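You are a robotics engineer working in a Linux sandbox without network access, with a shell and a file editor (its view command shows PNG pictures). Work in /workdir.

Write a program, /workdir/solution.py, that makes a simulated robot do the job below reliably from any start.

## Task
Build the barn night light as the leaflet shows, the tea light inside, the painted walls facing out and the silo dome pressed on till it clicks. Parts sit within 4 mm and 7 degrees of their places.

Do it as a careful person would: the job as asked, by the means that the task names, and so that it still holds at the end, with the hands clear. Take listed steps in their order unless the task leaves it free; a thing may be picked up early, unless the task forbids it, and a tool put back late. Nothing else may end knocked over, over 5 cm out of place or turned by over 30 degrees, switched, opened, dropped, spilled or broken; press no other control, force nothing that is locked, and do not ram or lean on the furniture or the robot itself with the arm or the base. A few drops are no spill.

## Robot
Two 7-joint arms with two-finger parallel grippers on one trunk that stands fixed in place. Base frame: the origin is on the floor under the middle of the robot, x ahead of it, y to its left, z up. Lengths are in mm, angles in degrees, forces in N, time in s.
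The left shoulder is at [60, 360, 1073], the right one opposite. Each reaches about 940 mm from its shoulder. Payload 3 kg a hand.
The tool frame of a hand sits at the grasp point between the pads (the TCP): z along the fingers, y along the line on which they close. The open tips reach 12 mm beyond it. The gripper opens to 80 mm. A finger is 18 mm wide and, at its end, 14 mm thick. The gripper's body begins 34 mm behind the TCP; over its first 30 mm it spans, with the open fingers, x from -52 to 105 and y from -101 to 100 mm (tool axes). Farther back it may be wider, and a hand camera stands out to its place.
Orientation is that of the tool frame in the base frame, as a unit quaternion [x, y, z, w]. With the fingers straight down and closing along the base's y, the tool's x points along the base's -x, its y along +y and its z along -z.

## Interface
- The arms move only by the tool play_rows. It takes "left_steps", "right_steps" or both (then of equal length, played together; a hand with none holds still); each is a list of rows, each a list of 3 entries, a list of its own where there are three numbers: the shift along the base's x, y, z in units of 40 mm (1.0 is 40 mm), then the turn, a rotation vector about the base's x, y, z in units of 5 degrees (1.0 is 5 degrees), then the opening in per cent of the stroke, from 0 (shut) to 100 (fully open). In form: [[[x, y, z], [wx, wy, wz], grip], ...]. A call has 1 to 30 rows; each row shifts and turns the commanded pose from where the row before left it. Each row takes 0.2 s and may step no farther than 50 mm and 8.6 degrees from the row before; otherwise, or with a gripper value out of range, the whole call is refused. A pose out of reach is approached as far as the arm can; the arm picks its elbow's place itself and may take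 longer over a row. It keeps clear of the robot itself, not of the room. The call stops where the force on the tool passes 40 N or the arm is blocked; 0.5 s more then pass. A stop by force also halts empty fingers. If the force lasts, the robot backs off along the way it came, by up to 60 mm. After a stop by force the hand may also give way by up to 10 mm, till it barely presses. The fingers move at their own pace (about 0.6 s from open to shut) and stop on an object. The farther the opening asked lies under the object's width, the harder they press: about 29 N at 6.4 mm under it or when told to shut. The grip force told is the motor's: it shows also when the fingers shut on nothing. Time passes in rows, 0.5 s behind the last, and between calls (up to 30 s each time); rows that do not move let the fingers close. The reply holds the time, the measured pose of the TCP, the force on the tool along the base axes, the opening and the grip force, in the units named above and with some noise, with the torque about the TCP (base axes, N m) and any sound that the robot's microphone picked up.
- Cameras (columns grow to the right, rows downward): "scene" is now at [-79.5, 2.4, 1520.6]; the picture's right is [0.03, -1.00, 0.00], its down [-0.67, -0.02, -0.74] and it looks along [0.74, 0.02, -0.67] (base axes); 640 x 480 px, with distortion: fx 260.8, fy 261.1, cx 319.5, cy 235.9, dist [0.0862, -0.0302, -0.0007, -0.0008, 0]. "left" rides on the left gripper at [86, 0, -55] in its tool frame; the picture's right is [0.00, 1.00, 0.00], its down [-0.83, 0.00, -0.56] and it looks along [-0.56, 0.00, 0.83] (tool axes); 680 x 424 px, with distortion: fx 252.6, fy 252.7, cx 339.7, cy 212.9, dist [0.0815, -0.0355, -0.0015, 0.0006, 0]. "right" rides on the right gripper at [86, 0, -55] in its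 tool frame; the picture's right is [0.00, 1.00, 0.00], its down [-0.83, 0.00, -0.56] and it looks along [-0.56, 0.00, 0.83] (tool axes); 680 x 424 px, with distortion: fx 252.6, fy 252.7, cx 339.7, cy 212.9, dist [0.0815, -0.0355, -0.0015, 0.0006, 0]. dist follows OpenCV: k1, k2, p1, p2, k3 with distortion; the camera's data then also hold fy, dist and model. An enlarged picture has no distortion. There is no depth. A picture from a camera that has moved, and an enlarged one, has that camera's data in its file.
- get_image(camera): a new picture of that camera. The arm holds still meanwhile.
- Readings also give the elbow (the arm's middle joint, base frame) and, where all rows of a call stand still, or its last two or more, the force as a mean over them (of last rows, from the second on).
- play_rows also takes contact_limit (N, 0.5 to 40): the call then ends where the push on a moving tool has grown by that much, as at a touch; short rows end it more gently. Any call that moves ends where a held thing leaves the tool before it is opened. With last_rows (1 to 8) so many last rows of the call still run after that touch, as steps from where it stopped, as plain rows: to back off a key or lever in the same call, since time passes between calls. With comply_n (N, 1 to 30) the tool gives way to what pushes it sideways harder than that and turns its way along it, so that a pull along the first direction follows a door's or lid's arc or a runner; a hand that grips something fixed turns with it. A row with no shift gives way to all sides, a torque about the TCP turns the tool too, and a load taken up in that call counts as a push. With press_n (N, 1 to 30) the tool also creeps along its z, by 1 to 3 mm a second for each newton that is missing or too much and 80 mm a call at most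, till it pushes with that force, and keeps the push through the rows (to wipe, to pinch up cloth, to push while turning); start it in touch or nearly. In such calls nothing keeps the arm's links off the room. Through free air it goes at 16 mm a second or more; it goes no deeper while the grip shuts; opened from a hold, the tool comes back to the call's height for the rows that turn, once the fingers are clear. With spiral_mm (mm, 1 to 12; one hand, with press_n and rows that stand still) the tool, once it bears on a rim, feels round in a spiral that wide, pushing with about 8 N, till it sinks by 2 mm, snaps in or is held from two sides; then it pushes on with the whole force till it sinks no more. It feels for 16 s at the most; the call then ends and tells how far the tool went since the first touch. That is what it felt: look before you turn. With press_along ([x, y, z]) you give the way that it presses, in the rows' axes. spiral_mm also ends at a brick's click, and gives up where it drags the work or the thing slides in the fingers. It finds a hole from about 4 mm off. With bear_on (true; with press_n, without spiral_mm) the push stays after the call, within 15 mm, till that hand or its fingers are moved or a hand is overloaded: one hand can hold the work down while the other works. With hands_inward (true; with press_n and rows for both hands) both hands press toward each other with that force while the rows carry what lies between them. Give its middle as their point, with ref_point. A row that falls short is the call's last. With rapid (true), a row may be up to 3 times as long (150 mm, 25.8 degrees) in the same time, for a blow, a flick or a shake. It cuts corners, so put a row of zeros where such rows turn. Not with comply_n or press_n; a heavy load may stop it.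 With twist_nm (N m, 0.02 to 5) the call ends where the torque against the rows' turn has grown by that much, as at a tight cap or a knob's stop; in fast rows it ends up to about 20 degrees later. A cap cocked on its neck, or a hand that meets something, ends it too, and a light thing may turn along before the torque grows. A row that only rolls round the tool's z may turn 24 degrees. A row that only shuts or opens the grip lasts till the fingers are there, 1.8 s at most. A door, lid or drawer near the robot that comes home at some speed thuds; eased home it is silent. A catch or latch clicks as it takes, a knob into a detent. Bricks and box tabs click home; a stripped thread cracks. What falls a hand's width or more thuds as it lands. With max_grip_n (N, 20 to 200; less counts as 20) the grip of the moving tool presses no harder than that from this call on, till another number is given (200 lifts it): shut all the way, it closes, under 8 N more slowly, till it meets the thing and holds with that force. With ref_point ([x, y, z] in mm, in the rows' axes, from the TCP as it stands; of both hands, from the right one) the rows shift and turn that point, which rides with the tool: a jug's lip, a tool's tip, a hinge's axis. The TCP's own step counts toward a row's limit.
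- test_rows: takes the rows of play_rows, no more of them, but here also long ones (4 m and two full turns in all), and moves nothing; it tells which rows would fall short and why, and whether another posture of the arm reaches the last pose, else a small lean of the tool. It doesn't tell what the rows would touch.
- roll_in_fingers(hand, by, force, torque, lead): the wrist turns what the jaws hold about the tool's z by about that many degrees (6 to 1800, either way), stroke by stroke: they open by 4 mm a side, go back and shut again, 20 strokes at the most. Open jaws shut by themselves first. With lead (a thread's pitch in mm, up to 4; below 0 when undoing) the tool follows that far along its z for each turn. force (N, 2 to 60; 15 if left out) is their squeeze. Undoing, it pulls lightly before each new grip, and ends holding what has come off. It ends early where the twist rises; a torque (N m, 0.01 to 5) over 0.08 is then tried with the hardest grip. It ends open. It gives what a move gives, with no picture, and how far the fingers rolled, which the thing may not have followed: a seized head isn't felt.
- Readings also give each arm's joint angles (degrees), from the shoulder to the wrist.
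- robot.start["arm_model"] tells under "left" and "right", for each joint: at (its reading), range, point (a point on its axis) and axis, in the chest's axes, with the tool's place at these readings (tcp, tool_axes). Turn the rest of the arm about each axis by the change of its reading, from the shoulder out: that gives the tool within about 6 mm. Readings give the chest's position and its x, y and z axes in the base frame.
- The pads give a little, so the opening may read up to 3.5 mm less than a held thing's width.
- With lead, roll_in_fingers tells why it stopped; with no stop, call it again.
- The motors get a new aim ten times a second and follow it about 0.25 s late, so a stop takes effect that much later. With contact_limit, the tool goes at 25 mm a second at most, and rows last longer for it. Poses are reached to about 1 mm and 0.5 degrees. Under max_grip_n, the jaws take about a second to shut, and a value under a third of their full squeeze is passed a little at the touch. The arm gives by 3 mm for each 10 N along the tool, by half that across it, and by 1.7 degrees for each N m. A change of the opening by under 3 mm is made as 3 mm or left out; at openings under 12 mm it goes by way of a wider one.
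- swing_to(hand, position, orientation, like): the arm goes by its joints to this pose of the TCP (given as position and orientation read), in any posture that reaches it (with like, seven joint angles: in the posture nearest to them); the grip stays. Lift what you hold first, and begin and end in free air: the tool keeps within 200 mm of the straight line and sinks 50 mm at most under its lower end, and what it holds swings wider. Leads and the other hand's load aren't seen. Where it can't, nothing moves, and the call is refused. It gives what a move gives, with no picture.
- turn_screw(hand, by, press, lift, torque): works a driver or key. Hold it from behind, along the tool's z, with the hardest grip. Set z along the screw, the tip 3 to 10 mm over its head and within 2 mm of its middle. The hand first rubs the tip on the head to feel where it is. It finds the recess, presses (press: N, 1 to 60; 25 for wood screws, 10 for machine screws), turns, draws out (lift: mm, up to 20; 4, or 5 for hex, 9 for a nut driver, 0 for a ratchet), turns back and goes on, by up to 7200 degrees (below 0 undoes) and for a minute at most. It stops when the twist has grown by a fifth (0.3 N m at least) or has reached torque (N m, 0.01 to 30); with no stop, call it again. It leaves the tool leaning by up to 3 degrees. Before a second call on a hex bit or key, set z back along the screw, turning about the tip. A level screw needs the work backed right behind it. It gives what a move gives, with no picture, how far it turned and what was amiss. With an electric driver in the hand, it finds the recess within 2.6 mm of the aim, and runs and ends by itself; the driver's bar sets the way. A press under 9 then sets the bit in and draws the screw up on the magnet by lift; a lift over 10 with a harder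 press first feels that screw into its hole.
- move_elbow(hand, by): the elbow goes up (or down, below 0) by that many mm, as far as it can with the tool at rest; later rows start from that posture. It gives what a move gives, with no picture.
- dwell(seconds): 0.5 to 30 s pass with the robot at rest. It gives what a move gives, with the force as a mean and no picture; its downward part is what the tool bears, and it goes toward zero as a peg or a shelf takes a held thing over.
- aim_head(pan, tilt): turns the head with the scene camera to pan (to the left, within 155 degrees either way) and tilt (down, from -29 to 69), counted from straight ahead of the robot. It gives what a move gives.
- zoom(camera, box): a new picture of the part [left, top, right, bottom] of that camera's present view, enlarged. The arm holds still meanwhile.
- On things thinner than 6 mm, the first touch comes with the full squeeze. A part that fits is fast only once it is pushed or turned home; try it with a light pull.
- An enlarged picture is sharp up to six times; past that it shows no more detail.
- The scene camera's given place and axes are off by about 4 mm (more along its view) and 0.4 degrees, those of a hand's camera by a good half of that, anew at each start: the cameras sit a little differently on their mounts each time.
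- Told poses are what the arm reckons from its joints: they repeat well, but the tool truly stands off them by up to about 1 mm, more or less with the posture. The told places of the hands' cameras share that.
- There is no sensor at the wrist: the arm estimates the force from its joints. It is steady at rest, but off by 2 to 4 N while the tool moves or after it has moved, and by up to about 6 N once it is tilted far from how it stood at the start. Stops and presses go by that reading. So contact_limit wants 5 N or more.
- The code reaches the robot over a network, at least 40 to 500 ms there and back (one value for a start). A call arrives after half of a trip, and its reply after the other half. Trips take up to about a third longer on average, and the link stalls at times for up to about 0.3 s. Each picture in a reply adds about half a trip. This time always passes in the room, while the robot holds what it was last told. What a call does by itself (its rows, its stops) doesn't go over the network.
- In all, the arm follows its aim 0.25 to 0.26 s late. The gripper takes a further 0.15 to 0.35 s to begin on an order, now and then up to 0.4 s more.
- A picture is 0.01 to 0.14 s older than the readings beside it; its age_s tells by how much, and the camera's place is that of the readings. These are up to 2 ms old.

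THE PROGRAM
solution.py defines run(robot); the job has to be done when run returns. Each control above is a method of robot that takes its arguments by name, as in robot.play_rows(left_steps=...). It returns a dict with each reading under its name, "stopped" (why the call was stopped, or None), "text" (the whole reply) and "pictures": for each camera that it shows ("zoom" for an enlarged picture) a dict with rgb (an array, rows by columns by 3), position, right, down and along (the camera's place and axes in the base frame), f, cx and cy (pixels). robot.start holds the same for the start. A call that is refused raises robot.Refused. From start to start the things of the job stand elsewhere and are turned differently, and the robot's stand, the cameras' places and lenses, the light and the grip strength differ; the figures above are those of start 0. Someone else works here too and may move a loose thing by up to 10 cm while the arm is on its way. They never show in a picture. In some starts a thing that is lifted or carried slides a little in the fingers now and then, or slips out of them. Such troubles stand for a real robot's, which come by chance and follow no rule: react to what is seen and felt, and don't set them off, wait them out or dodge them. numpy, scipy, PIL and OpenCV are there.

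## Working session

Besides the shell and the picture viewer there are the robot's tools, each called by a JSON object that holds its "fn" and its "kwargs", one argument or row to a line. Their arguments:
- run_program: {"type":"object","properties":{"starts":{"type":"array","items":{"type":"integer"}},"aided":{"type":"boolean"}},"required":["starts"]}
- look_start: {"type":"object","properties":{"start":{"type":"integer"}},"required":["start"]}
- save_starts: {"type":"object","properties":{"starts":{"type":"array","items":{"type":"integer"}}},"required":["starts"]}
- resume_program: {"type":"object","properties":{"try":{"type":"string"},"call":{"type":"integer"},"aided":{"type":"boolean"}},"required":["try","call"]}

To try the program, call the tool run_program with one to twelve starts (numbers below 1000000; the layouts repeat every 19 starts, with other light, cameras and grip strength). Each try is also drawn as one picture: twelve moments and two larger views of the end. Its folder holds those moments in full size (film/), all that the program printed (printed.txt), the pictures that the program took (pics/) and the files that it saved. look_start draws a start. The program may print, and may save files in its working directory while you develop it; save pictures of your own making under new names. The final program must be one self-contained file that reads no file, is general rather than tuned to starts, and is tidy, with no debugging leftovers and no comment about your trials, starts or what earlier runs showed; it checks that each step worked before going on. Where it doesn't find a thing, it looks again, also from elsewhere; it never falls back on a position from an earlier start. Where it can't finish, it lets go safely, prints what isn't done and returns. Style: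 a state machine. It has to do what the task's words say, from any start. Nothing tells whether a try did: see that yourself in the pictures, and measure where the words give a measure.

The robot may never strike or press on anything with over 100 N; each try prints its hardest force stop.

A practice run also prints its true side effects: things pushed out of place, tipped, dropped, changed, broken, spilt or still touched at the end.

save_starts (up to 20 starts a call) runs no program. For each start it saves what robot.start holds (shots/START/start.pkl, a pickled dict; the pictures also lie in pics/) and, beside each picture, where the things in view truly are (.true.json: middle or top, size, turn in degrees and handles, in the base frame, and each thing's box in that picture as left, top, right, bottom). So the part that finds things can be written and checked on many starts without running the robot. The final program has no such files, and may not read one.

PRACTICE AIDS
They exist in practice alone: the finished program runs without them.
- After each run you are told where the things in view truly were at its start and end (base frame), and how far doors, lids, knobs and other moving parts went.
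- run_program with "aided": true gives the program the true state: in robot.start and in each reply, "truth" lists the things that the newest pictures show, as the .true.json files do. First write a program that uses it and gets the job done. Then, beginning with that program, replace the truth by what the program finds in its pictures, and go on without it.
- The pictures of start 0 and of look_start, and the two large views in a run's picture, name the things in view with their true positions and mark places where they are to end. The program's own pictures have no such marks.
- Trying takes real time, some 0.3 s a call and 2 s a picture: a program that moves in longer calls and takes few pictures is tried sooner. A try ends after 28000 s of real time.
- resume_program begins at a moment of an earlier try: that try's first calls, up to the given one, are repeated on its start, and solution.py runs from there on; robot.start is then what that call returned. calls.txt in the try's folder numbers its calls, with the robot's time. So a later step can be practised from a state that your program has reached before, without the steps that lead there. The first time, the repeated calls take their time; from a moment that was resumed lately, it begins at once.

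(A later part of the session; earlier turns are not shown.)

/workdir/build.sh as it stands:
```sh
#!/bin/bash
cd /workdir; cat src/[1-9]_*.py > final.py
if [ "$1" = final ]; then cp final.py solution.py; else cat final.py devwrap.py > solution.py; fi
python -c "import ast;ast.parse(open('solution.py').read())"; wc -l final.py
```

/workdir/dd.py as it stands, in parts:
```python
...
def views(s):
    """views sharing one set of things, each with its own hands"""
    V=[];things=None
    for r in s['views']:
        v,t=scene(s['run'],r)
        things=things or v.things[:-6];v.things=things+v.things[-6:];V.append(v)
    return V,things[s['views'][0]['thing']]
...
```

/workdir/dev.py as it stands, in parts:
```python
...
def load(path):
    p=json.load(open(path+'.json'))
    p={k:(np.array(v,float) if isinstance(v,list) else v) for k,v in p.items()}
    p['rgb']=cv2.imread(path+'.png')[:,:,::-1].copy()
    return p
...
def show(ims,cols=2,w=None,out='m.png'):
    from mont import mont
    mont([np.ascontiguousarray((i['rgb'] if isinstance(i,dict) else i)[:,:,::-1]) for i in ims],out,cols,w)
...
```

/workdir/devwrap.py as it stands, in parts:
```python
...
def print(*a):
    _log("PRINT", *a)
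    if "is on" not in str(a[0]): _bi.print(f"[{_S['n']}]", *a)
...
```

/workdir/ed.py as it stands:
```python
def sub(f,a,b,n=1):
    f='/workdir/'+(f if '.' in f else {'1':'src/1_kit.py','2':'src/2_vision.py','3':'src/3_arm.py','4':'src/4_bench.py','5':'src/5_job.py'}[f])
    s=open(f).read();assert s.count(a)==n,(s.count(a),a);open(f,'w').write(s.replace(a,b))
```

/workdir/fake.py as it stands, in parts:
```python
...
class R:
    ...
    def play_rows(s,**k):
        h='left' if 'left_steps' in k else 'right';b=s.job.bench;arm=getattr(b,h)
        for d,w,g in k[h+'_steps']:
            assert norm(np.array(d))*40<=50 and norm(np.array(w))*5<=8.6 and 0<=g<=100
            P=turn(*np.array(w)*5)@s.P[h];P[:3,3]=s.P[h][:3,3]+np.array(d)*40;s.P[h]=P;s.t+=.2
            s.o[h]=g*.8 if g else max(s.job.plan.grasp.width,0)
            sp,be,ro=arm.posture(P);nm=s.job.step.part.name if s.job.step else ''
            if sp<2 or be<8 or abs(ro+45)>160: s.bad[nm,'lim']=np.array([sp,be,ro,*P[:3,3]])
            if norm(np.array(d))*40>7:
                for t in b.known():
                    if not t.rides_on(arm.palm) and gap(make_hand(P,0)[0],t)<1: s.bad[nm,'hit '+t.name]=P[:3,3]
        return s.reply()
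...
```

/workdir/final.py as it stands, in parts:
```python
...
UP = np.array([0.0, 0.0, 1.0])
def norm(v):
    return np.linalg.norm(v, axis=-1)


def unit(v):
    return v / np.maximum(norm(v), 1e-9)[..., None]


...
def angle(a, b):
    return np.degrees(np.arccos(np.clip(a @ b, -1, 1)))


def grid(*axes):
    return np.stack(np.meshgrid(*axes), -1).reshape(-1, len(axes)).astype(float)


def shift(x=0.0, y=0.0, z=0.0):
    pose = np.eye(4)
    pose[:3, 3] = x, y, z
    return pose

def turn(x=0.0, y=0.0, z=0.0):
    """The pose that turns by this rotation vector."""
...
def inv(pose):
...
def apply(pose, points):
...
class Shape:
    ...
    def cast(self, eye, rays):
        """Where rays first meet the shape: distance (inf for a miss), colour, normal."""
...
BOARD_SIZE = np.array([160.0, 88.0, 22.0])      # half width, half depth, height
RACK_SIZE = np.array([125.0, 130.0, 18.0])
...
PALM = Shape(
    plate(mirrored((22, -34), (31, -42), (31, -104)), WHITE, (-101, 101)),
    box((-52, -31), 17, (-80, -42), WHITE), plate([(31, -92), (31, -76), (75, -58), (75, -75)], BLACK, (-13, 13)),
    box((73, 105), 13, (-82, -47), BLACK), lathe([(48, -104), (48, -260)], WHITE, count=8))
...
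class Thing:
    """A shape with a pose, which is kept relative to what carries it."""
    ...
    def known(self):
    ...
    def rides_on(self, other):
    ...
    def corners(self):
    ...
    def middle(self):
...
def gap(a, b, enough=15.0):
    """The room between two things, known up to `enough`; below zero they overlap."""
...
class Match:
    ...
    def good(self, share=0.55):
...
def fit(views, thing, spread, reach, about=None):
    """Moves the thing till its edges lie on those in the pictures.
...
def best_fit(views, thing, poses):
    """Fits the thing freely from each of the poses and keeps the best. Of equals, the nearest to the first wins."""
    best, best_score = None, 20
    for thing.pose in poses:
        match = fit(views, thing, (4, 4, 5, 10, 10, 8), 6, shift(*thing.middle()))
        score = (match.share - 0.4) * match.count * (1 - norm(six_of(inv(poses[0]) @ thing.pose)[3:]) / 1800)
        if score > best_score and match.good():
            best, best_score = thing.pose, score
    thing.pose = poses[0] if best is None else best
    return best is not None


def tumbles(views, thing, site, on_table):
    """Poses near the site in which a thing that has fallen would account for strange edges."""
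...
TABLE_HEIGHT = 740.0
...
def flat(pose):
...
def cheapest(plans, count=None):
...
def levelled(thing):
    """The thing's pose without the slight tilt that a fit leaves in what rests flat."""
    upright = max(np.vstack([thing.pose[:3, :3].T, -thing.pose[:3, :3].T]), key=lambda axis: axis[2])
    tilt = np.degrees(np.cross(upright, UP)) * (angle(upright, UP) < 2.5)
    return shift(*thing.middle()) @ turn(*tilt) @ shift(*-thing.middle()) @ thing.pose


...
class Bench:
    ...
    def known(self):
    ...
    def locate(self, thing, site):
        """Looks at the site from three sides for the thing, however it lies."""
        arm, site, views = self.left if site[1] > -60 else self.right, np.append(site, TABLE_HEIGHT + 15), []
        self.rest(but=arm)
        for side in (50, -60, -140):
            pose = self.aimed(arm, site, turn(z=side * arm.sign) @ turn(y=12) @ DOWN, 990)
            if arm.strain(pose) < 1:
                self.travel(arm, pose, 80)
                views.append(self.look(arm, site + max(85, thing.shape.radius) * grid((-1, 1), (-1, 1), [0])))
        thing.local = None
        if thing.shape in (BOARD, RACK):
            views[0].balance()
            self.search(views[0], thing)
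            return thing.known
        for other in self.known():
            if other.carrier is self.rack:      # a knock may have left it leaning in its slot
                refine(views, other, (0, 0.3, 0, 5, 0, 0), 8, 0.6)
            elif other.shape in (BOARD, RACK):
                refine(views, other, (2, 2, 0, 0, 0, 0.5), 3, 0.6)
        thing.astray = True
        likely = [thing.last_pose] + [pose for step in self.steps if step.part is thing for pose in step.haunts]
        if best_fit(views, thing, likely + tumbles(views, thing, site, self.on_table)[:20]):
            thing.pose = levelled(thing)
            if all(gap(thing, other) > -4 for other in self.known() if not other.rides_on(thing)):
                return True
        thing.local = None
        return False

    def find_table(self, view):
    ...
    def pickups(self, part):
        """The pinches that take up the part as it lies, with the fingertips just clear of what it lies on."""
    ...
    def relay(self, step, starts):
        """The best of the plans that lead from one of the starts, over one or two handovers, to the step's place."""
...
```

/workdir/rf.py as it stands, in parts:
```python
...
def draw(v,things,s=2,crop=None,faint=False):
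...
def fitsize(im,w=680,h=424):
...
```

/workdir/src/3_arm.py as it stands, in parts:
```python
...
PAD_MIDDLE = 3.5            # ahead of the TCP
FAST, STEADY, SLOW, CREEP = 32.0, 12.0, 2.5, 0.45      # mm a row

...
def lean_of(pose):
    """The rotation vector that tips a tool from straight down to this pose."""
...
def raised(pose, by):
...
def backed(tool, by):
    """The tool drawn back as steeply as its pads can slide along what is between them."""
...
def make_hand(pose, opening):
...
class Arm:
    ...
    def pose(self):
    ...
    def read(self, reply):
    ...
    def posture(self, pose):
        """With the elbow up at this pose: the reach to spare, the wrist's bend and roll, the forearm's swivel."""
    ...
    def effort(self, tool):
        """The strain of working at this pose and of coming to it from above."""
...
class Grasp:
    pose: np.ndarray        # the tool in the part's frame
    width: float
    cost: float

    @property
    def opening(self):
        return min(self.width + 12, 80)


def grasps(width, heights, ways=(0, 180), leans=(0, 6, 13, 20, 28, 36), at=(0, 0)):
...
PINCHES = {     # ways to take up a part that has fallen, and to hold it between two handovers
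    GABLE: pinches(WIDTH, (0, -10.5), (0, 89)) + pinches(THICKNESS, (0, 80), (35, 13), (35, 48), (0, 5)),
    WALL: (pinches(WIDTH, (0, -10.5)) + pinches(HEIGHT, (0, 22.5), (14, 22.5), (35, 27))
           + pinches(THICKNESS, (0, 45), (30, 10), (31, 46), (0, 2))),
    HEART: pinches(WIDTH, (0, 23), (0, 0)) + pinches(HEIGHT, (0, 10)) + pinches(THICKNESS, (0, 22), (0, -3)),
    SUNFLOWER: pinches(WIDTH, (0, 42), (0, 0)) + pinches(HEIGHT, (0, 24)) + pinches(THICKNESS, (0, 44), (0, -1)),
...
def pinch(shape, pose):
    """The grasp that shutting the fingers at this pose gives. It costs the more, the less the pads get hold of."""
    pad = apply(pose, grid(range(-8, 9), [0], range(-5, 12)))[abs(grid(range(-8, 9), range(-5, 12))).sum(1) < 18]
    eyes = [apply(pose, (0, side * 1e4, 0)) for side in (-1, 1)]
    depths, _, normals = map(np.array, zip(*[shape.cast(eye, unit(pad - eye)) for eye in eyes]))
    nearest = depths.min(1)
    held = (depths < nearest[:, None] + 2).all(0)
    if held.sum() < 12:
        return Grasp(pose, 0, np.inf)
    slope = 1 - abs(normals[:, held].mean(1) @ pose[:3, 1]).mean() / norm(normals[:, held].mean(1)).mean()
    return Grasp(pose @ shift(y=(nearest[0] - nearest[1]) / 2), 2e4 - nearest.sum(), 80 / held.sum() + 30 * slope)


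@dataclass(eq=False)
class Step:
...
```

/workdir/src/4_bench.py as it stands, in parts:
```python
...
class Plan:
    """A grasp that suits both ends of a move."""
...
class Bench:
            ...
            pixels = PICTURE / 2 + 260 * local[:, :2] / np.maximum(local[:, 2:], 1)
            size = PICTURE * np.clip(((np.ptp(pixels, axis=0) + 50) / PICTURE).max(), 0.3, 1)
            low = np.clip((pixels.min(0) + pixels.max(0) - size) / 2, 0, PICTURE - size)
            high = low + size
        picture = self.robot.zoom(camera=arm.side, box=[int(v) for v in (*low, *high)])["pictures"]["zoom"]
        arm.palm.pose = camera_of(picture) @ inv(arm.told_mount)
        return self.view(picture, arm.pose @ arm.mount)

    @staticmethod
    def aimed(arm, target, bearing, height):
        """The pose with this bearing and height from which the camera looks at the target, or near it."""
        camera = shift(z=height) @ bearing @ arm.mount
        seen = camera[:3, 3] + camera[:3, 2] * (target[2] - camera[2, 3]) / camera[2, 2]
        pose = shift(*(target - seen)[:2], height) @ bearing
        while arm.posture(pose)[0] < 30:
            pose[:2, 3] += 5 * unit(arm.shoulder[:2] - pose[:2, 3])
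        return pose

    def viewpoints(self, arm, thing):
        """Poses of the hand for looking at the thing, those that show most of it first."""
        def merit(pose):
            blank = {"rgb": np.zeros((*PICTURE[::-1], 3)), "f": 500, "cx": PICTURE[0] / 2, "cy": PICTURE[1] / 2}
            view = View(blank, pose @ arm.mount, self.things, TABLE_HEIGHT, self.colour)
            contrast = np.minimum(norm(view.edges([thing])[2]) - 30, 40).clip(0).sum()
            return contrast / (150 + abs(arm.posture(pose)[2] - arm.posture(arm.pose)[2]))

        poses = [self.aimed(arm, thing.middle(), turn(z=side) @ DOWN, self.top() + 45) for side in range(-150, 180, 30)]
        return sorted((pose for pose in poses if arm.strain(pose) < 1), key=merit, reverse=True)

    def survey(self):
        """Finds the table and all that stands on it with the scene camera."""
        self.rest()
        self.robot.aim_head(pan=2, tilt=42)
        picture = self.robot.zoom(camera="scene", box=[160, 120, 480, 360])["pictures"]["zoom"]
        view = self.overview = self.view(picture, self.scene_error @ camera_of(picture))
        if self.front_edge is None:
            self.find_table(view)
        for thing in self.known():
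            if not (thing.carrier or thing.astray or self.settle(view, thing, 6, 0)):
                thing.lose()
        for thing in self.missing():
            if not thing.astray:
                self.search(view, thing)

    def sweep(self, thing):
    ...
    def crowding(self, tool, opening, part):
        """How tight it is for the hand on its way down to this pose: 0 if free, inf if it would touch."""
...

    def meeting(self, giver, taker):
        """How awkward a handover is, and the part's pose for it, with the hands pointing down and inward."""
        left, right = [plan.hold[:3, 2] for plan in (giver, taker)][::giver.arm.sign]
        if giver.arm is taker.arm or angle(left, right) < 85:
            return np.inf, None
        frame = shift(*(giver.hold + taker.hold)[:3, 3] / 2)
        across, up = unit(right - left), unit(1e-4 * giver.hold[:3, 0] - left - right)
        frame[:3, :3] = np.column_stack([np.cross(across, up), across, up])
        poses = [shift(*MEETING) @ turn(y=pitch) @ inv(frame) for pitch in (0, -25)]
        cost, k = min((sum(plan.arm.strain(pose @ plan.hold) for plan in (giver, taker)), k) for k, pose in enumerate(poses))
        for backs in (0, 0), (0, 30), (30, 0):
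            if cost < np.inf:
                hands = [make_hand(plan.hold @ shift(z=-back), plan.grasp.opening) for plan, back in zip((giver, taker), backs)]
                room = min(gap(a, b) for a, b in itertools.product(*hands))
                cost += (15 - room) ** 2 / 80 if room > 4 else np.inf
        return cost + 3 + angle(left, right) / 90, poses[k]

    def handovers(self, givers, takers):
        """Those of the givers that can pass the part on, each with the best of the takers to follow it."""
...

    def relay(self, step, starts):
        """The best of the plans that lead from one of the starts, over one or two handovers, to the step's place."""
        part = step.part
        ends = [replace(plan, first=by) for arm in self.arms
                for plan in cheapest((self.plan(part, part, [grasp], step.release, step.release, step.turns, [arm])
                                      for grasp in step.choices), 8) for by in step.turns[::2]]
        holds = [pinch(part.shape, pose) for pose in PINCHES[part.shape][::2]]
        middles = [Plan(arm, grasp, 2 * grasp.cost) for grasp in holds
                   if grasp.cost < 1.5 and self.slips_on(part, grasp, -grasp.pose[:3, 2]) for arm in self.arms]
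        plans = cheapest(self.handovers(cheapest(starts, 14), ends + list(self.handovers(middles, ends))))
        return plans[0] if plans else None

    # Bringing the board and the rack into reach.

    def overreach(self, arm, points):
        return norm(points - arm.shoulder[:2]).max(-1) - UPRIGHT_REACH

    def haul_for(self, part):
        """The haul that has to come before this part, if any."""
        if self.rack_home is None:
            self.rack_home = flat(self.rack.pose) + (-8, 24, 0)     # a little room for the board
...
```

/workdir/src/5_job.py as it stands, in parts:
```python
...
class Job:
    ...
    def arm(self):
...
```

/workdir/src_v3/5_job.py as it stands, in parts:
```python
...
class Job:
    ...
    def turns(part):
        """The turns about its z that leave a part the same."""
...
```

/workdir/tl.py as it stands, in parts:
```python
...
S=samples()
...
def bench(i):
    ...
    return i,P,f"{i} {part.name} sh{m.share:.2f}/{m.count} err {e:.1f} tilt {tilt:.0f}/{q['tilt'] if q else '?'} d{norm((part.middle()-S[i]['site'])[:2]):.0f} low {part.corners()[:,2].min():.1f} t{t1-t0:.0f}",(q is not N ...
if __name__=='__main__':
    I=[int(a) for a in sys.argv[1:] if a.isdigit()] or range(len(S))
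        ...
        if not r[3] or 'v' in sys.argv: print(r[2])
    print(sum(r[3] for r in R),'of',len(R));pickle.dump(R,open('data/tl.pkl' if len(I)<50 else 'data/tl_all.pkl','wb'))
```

```bash
cd /workdir; export OMP_NUM_THREADS=1; python - <<'E'
from ed import sub
sub('4','''        if best_fit(views, thing, likely + tumbles(views, thing, site, self.on_table)[:20]):
            thing.pose = levelled(thing)
            if all(gap(thing, other) > -4 for other in self.known() if not other.rides_on(thing)):
                return True
        thing.local = None
        return False
''','''        found = best_fit(views, thing, likely + tumbles(views, thing, site, self.on_table)[:20])
        thing.local = levelled(thing) if found else None
        return found
''')
sub('2','''    best, best_score = None, 20
''','''    best, best_score = None, 20
    others = np.array([other.middle() for other in views[0].things if other.known and not other.rides_on(thing)])
''')
sub('2','if score > best_score and match.good():','if score > best_score and match.good(0.6) and norm(others - thing.middle()).min() > 7:')
sub('4','''    """The thing's pose without the slight tilt that a fit leaves in what rests flat."""''','''    """The thing's pose without the slight errors in tilt and height that a fit leaves in what rests flat."""''')
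sub('4','''    return shift(*thing.middle()) @ turn(*tilt) @ shift(*-thing.middle()) @ thing.pose
''','''    pose = shift(*thing.middle()) @ turn(*tilt) @ shift(*-thing.middle()) @ thing.pose
    lowest = apply(pose, thing.shape.corners)[:, 2].min()
    rise = min((TABLE_HEIGHT + level - lowest for level in (0, RACK_SIZE[2], BOARD_SIZE[2])), key=abs)
    return raised(pose, rise * (abs(rise) < 2))
''')
sub('fake.py','sp,be,ro=arm.posture(P)','sp,be,ro,sw=arm.posture(P)')
sub('fake.py','or abs(ro+45)>160:','or abs(ro+45)>160 or sw>140:')
E
./build.sh; python fake.py 0 10 4;  python tl.py v 2 8 9 10 23 24 25 26 33 34 35 38 41 45 46 56 59 68 69 71 82
```

```text
1853 final.py
0 HAUL rack [730. 338. -98.]>[722. 362. -98.]; HAUL board [ 803.   -0. -101.]>[ 788.   25. -104.]; aside cupola r [ 628. -396.]; HAUL board [ 788.   25. -104.]>[660.  65. -98.]; All parts are on. {} sim 948s calls 361 cpu 10
10 HAUL rack [756. 269. -98.]>[724. 293. -98.]; aside cupola r [ 568. -456.]; HAUL board [ 820.  -71. -115.]>[ 741.  -29. -141.]; HAUL board [ 741.  -29. -141.]>[ 660.  -25. -122.]; HAUL rack [724. 293. -98.]>[748. 293. -98.]; All parts are on. {('right pine', 'lim'): array([   2.,   88.,  -80.,  638., -169., 1041.])} sim 970s calls 376 cpu 10
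4 HAUL rack [798. 410. -93.]>[718. 434. -93.]; aside cupola r [ 640. -384.]; HAUL board [826.  70. -65.]>[668. 120. -86.]; HAUL rack [718. 434. -93.]>[790. 434. -93.]; All parts are on. {} sim 947s calls 360 cpu 9
2 left pine sh0.85/467 err 0.9 tilt 0/0 d7 low 749.8 t7
8 back gable sh0.93/1668 err 1.5 tilt 0/0 d2 low 749.9 t8
9 right wall sh0.95/1165 err 0.8 tilt 0/0 d3 low 749.1 t10
10 heart sh0.69/277 err 1.6 tilt 0/0 d4 low 750.0 t5
23 heart sh0.74/269 err 1.3 tilt 0/0 d2 low 749.6 t5
24 left sunflower sh0.77/343 err 1.0 tilt 0/0 d1 low 749.3 t7
25 right pine sh0.78/476 err 1.0 tilt 0/1 d2 low 749.3 t6
26 left fence not found
33 dome not found
34 front gable sh0.82/1700 err 2.0 tilt 0/0 d1 low 750.3 t8
35 left wall sh0.95/1092 err 0.7 tilt 9/9 d7 low 751.2 t9
38 right pine sh0.91/493 err 1.2 tilt 0/0 d2 low 749.9 t6
41 roof not found
45 heart sh0.71/276 err 1.4 tilt 0/0 d2 low 750.1 t5
46 right sunflower sh0.86/340 err 0.4 tilt 9/9 d5 low 749.8 t6
56 right wall sh0.98/1168 err 1.2 tilt 9/9 d7 low 752.6 t7
59 left pine sh0.89/449 err 1.0 tilt 0/0 d2 low 749.8 t5
68 front gable sh0.92/1557 err 1.4 tilt 72/72 d36 low 748.9 t10
69 left wall sh0.97/1131 err 0.9 tilt 0/0 d3 low 749.1 t7
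71 left sunflower sh0.74/366 err 2.1 tilt 0/0 d4 low 749.6 t7
82 left wall sh0.90/1123 err 0.6 tilt 0/0 d5 low 748.6 t10
18 of 21
```

```bash
cd /workdir; export OMP_NUM_THREADS=1; cat > t15.py <<'E'
from tl import *
ims=[]
for i in map(int,sys.argv[1:]):
    b,V,part,q,step=bench(i);part.astray=True
    C=tumbles(V,part,S[i]['site'],b.on_table);res=[]
    for k,P in enumerate(C):
        part.local=P;m=fit(V,part,(4,4,5,10,10,8),6,shift(*part.middle()));res.append(((m.share-.4)*m.count,k,m,part.local))
    res.sort(key=lambda r:-r[0]);print(i,len(C),[(k,round(m.share,2),m.count,round(angle(P[:3,2],UP))) for _,k,m,P in res[:5]]);part.local=res[0][3]
    for v in (V+V)[:3]: ims.append(fitsize(draw(v,[part],2,None,True),450,282))
show(ims,3)
E
python t15.py 33 41
```

```text
33 50 [(4, 0.56, 244, 10), (18, 0.55, 244, 5), (19, 0.55, 244, 5), (5, 0.52, 244, 15), (9, 0.44, 345, 169)]
41 40 [(22, 0.2, 343, 86), (27, 0.18, 333, 7), (7, 0.24, 456, 84), (17, 0.2, 373, 1), (25, 0.19, 360, 168)]
```

View /workdir/m.png

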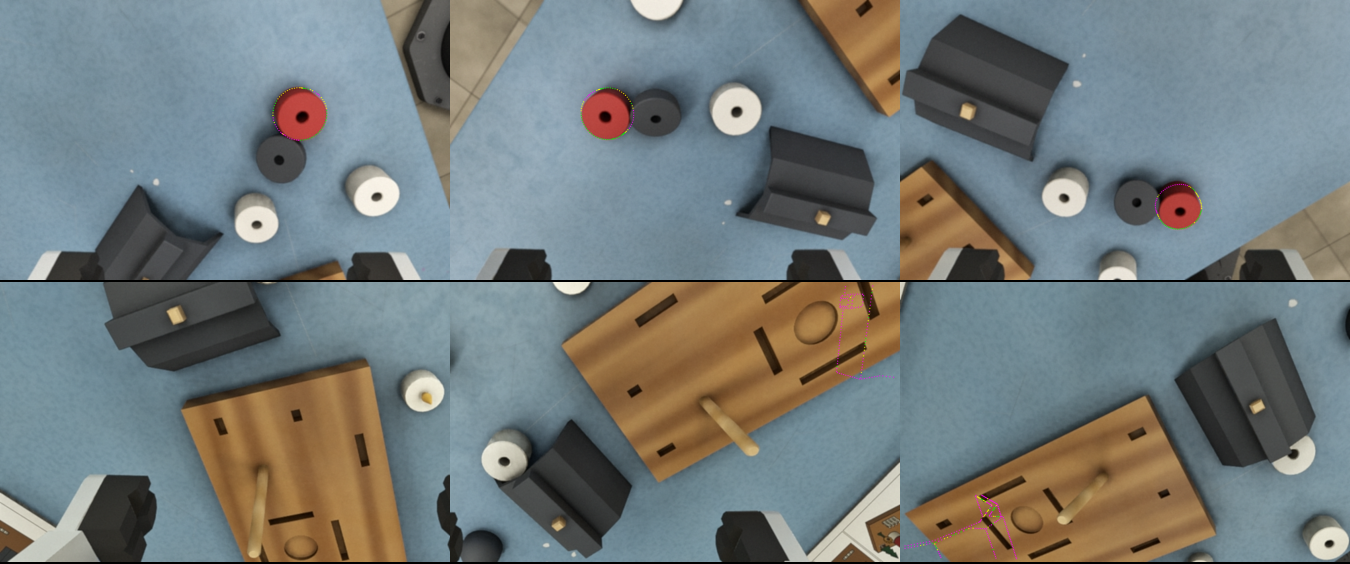

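```bash
cd /workdir; export OMP_NUM_THREADS=1; python - <<'E'
from ed import sub
sub('2','grid(range(-7, 8), range(-7, 8), [0])','grid(range(-11, 12), range(-11, 12), [0])')
sub('2','for s in seeds[:4]]','for s in seeds[:5]]')
E
./build.sh; time python tl.py | grep -v "err nan"
```

```text
1853 final.py
26 left fence not found
32 upper white ring sh0.95/428 err 128.0 tilt 0/0 d126 low 740.0 t5
33 dome not found
39 left fence not found
53 upper white ring sh0.90/443 err 121.0 tilt 0/0 d122 low 740.0 t4
66 upper white ring sh0.92/430 err 0.7 tilt 0/180 d41 low 762.0 t6
69 of 94
real	6m39.956s
user	12m56.114s
sys	0m3.169s
```

```bash
cd /workdir; export OMP_NUM_THREADS=1; cat > tr.py <<'E'
# route planning on the located drop samples
from tl import *
R={r[0]:r for r in pickle.load(open('data/tl_all.pkl','rb'))}
def desc(p):
    g=p.grasp;return f"{p.arm.side[0]} w{g.width:.0f} @{np.round(apply(p.hold,(0,0,3.5))).astype(int)} c{g.cost:.1f}".replace('  ',' ').replace('[ ','[')+(' > '+desc(p.then) if p.then else '')
def one(i):
    if R[i][1] is None: return f'{i} -'
    b,V,part,q,step=bench(i);t0=time.time()
    for t,l in zip(b.things,R[i][4]): t.local=l
    part.astray=True;k=b.steps.index(step);tilt=angle(part.pose[:3,2],UP)
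    if tilt<13 and 'all' not in sys.argv: return None
    for s in b.steps[:k]: s.part.local=None
    starts=cheapest(b.pickups(part));t1=time.time()
    for t in b.things[2:]:
        if t is not part: t.local=None
    b.board.local=shift(660,70,762)@turn(z=-95)
    for s in b.steps[:k]: s.part.carrier,s.part.local=s.base,s.seat
    p=b.relay(step,starts)
    return f"{i} {part.name} t{tilt:.0f} n{len(starts)} "+(f"[{p.cost:.0f}] "+desc(p) if p else 'NONE '+(desc(starts[0]) if starts else str(part.middle())))+f" {t1-t0:.0f}+{time.time()-t1:.0f}s"
if __name__=='__main__':
    I=[int(a) for a in sys.argv[1:] if a.isdigit()] or range(len(S))
    with mp.Pool(2) as P:
        for r in P.imap(one,I,1):
            if r: print(r,flush=True)
E
time python tr.py
```

```text
3 right fence t90 n11 [16] l w56 @[0 -6 23] c0.8 > r w8 @[19 0 3] c0.4 > l w56 @[0 0 23] c0.3 1+3s
7 red ring t90 n8 [13] r w46 @[0 2 10] c0.4 > l w46 @[0 0 26] c0.0 1+18s
12 left pine t90 n9 NONE l w24 @[0 7 1] c3.2 0+1s
13 right fence t90 n40 [12] l w56 @[0 -6 3] c1.1 > r w56 @[0 0 28] c0.5 0+3s
20 dome t163 n120 [6] r w49 @[0 0 5] c0.4 > l w49 @[0 0 12] c0.0 2+31s
22 left wall t90 n0 NONE [828.87 448.7  762.1 ] 1+1s
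26 -
33 -
36 heart t90 n0 NONE [612.25 399.37 762.  ] 0+2s
37 left sunflower t90 n12 NONE l w66 @[0 -8 24] c4.2 0+1s
39 -
42 cupola t83 n37 [12] l w28 @[0 0 14] c0.3 > r w28 @[0 0 9] c0.3 > l w34 @[0 0 22] c0.0 0+3s
43 back gable t52 n0 NONE [785.71 440.44 793.06] 0+0s
44 right wall t90 n3 [20] l w48 @[0  6 -11] c2.6 > r w8 @[0 0 55] c0.0 1+1s
47 left pine t90 n23 [19] l w24 @[0 -7 53] c5.7 > r w8 @[0 0 -1] c0.4 > l w8 @[0 0 60] c0.0 0+2s
48 right fence t90 n39 [9] l w56 @[0 6 3] c1.2 > r w56 @[0 0 28] c0.8 1+3s
55 back gable t90 n0 NONE [909.23 278.09 744.1 ] 0+0s
57 heart t90 n2 [21] l w26 @[0 6 23] c1.4 > r w8 @[0 0 -3] c0.5 > l w8 @[0 0 24] c0.5 0+2s
58 right sunflower t90 n12 [23] l w16 @[0 -6 0] c10.4 > r w8 @[0 0 42] c1.8 0+1s
60 right fence t90 n45 [17] l w56 @[0 -6 3] c1.1 > r w56 @[0 0 28] c0.5 1+3s
65 red ring t90 n28 [11] r w46 @[0 0 10] c0.3 > l w46 @[0 0 26] c0.5 1+19s
67 dome t163 n122 [6] r w49 @[0 0 5] c0.4 > l w49 @[0 0 12] c0.0 1+31s
68 front gable t72 n20 [6] l w8 @[35 0 48] c0.3 > r w8 @[0 0 80] c0.5 0+0s
70 heart t90 n15 [12] l w16 @[0 -6 0] c4.4 > r w8 @[0 0 24] c0.5 0+2s
72 right pine t90 n4 [15] l w24 @[0 8 1] c4.2 > r w8 @[0 0 60] c1.4 0+1s
79 upper white ring t90 n6 [10] r w46 @[0 2 10] c0.4 > l w46 @[0 0 26] c0.0 1+15s
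81 front gable t52 n0 NONE [773.83 327.59 790.35] 0+0s
83 heart t78 n0 NONE [634.61 317.28 767.96] 0+2s
85 right pine t90 n7 [13] l w31 @[0 -6 34] c5.8 > r w8 @[0 0 68] c1.1 0+1s
89 cupola t83 n3 [15] r w28 @[0 0 9] c0.3 > l w34 @[0 0 22] c0.3 0+2s
real	1m26.592s
user	2m45.595s
sys	0m0.279s
```

```bash
cd /workdir; export OMP_NUM_THREADS=1; python - <<'E'
from ed import sub
sub('3','''    cost: float

    @property
    def opening(self):
        return min(self.width + 12, 80)
''','''    cost: float
    margin: float = 12.0

    @property
    def opening(self):
        return min(self.width + self.margin, 80)
''')
s=open('src/3_arm.py').read()
a=s.index('    pad = apply(pose, grid(');b=s.index('@dataclass(eq=False)')
s=s[:a]+'''    eyes = apply(pose, [(0, -1e4, 0), (0, 1e4, 0)])
    depths = np.array([shape.cast(eye, unit(apply(pose, PAD) - eye))[0] for eye in eyes])
    nearest = depths.min(1)
    area = (depths < nearest[:, None] + 2.5).all(0).sum()
    if area < 10:
        return Grasp(pose, 0, np.inf)
    return Grasp(pose @ shift(y=(nearest[0] - nearest[1]) / 2), 2e4 - nearest.sum(), 100 / area, 8)


'''+s[b:]
open('src/3_arm.py','w').write(s)
sub('3','''FAST, STEADY''','''PAD = np.array([point for point in grid(range(-8, 9), [0], range(-5, 12)) if abs(point).sum() < 18])
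FAST, STEADY''')
s=open('src/4_bench.py').read()
a=s.index('    @staticmethod\n    def slips_on');b=s.index('    def meeting')
s=s[:a]+'''    @staticmethod
    def slips_on(part, grasp, *ways):
        """Whether the hand can come along its fingers, and from these ways, and shut with only its pads touching."""
        alone = Thing(part.name, part.shape, None, np.eye(4))
        hands = [make_hand(grasp.pose, grasp.width + 3)] + [
            make_hand(shift(*back * way) @ grasp.pose, grasp.opening - 2)
            for back in (12, 30) for way in (-grasp.pose[:3, 2], *ways)]
        return grasp.cost < np.inf and grasp.width < 75 and all(
            gap(piece, alone, 4) > (3 if piece.shape is PALM else 0.3) for hand in hands for piece in hand)

    def pickups(self, part):
        """The pinches that take up the part as it lies, with the fingertips just clear of what it lies on."""
        for pose in PINCHES[part.shape]:
            tool = part.pose @ pose
            lean = norm(lean_of(tool))
            if lean > 62 or abs(tool[2, 1]) > 0.6:
                continue
            fingers = make_hand(tool, pinch(part.shape, pose).width + 4)[1:]
            room = min([finger.corners()[:, 2].min() - TABLE_HEIGHT for finger in fingers]
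                       + [gap(finger, slab) for finger in fingers for slab in (self.board, self.rack)])
            way = (inv(part.pose) @ backed(tool, 1) - pose)[:3, 3]
            for rise in np.unique(np.maximum(1.6 - room, (0, 4, 7.5))):
                grasp = pinch(part.shape, shift(*rise * way) @ pose)
                tool = part.pose @ grasp.pose
                if min(arm.effort(tool) for arm in self.arms) < np.inf and self.slips_on(part, grasp, way):
                    cost = grasp.cost + lean / 30 + max(self.crowding(tool, o, part) for o in (grasp.width, grasp.opening))
                    yield from (Plan(arm, grasp, cost + arm.effort(tool)) for arm in self.arms)

'''+s[b:]
a=s.index('    def relay');b=s.index('    # Bringing the board')
s=s[:a]+'''    def relay(self, step, starts):
        """The best plan that leads from one of the starts, over as few handovers as will do, to the step's place."""
        part, starts = step.part, cheapest(starts, 14)
        holds = [pinch(part.shape, pose) for pose in PINCHES[part.shape][::2]]
        holds = [replace(grasp, cost=1 + 2 * grasp.cost) for grasp in holds if grasp.cost < 2 and self.slips_on(part, grasp)]
        steep = [grasp for grasp in holds if norm(lean_of(grasp.pose)) < 62 and abs(grasp.pose[2, 1]) < 0.1
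                 and norm(apply(grasp.pose, PAD_MIDDLE * UP)[:2]) < 1 and len(step.turns) == 1]
        takers = [replace(plan, first=by) for arm in self.arms for choices in (step.choices, steep)
                  for plan in cheapest((self.plan(part, part, [grasp], step.release, step.release, step.turns, [arm])
                                        for grasp in choices), 8) for by in step.turns[::2]]
        for _ in range(3):
            plans = cheapest(self.handovers(starts, takers))
            if plans or not starts:
                break
            takers += list(self.handovers([Plan(arm, grasp, grasp.cost) for grasp in holds for arm in self.arms], takers))
        return plans[0] if plans else None

'''+s[b:]
open('src/4_bench.py','w').write(s)
E
./build.sh; time python tr.py
```

```text
1860 final.py
3 right fence t90 n19 [17] l w56 @[0 -6 23] c1.0 > r w8 @[0 0 -1] c1.8 > l w56 @[0 0 23] c0.3 1+4s
7 red ring t90 n16 [13] r w46 @[1 4 10] c0.4 > l w46 @[0 0 26] c0.5 1+3s
12 left pine t90 n11 [24] l w24 @[0 8 1] c5.0 > r w32 @[0 0 34] c3.7 > l w8 @[0 0 60] c0.0 0+2s
13 right fence t90 n60 [12] l w56 @[0 -6 3] c1.4 > r w56 @[0 0 28] c0.5 1+2s
20 dome t163 n367 [6] r w49 @[0 0 5] c0.5 > l w49 @[0 0 12] c0.0 4+2s
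22 left wall t90 n0 NONE [828.87 448.7  762.1 ] 1+0s
26 -
33 -
36 heart t90 n0 NONE [612.25 399.37 762.  ] 1+1s
37 left sunflower t90 n14 [28] l w18 @[0 -6 0] c4.2 > r w30 @[0 0 42] c3.1 > l w8 @[0 0 42] c1.8 0+1s
39 -
42 cupola t83 n107 [8] l w28 @[-7 0 14] c0.4 > r w34 @[0 0 22] c0.7 1+1s
43 back gable t52 n6 [21] l w66 @[0 3 91] c6.7 > r w8 @[-35  0 13] c1.7 > l w8 @[0 0 80] c0.0 0+1s
44 right wall t90 n6 [20] l w48 @[0  7 -11] c4.2 > r w8 @[0 0 55] c0.0 1+0s
47 left pine t90 n42 [17] l w24 @[0 -7 53] c2.4 > r w8 @[0 0 -1] c1.8 > l w8 @[0 0 60] c0.0 1+2s
48 right fence t90 n65 [9] l w56 @[0 6 3] c1.4 > r w56 @[0 0 28] c0.8 1+2s
55 back gable t90 n0 NONE [909.23 278.09 744.1 ] 0+0s
57 heart t90 n4 [21] l w26 @[0 8 23] c2.5 > r w8 @[0 0 -3] c2.3 > l w8 @[0 0 24] c0.5 1+4s
58 right sunflower t90 n20 [14] l w16 @[0 -8 0] c2.1 > r w8 @[0 0 44] c1.7 1+1s
60 right fence t90 n55 [16] l w56 @[0 -8 3] c2.2 > r w56 @[0 0 28] c0.5 1+2s
65 red ring t90 n95 NONE r w46 @[0 0 10] c0.4 2+190s
67 dome t163 n381 [6] r w49 @[0 0 5] c0.5 > l w49 @[0 0 12] c0.0 3+2s
68 front gable t72 n67 [6] l w8 @[35 0 48] c0.4 > r w8 @[0 0 80] c0.5 2+0s
70 heart t90 n29 [16] l w26 @[0 -6 23] c1.7 > r w8 @[0 0 -3] c2.3 > l w8 @[0 0 24] c0.5 1+5s
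72 right pine t90 n6 [15] l w24 @[0 6 1] c3.3 > r w8 @[0 0 62] c1.9 0+1s
79 upper white ring t90 n21 [8] r w46 @[2 7 10] c0.5 > l w46 @[0 0 26] c0.0 1+2s
81 front gable t52 n2 [27] l w66 @[0 3 91] c10.0 > r w8 @[-35  0 13] c1.7 > l w8 @[0 0 80] c0.0 0+1s
83 heart t78 n0 NONE [634.61 317.28 767.96] 1+1s
85 right pine t90 n11 [10] l w31 @[0 -6 34] c2.4 > r w8 @[0 0 68] c1.1 1+1s
89 cupola t83 n9 [11] r w28 @[0 7 10] c0.4 > l w34 @[0 0 22] c0.3 1+1s
real	3m34.964s
user	4m16.823s
sys	0m0.371s
```

```bash
cd /workdir && ls && wc -l src/*.py && cat build.sh
```

```text
ba.py
build.sh
data
dd.py
dev.py
devwrap.py
drops.py
ed.py
ev.py
ev2.py
exlib.py
exp.py
fake.py
final.py
hx.py
keep
keep.sh
lay.py
lg.sh
m.png
m1.png
m2.png
mklay.py
mont.py
pic.py
pics
rf.py
rm.py
runs
shots
solution.py
src
src_v1
src_v2
src_v3
start0
t1.py
t10.py
t11.py
t12.py
t13.py
t14.py
t15.py
t2.py
t3.py
t4.py
t5.py
t6.py
t7.py
t8.py
t9.py
tl.py
tr.py
tv.py
vt.py
why.py
  326 src/1_kit.py
  312 src/2_vision.py
  307 src/3_arm.py
  544 src/4_bench.py
  371 src/5_job.py
 1860 total
#!/bin/bash
cd /workdir; cat src/[1-9]_*.py > final.py
if [ "$1" = final ]; then cp final.py solution.py; else cat final.py devwrap.py > solution.py; fi
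python -c "import ast;ast.parse(open('solution.py').read())"; wc -l final.py
```

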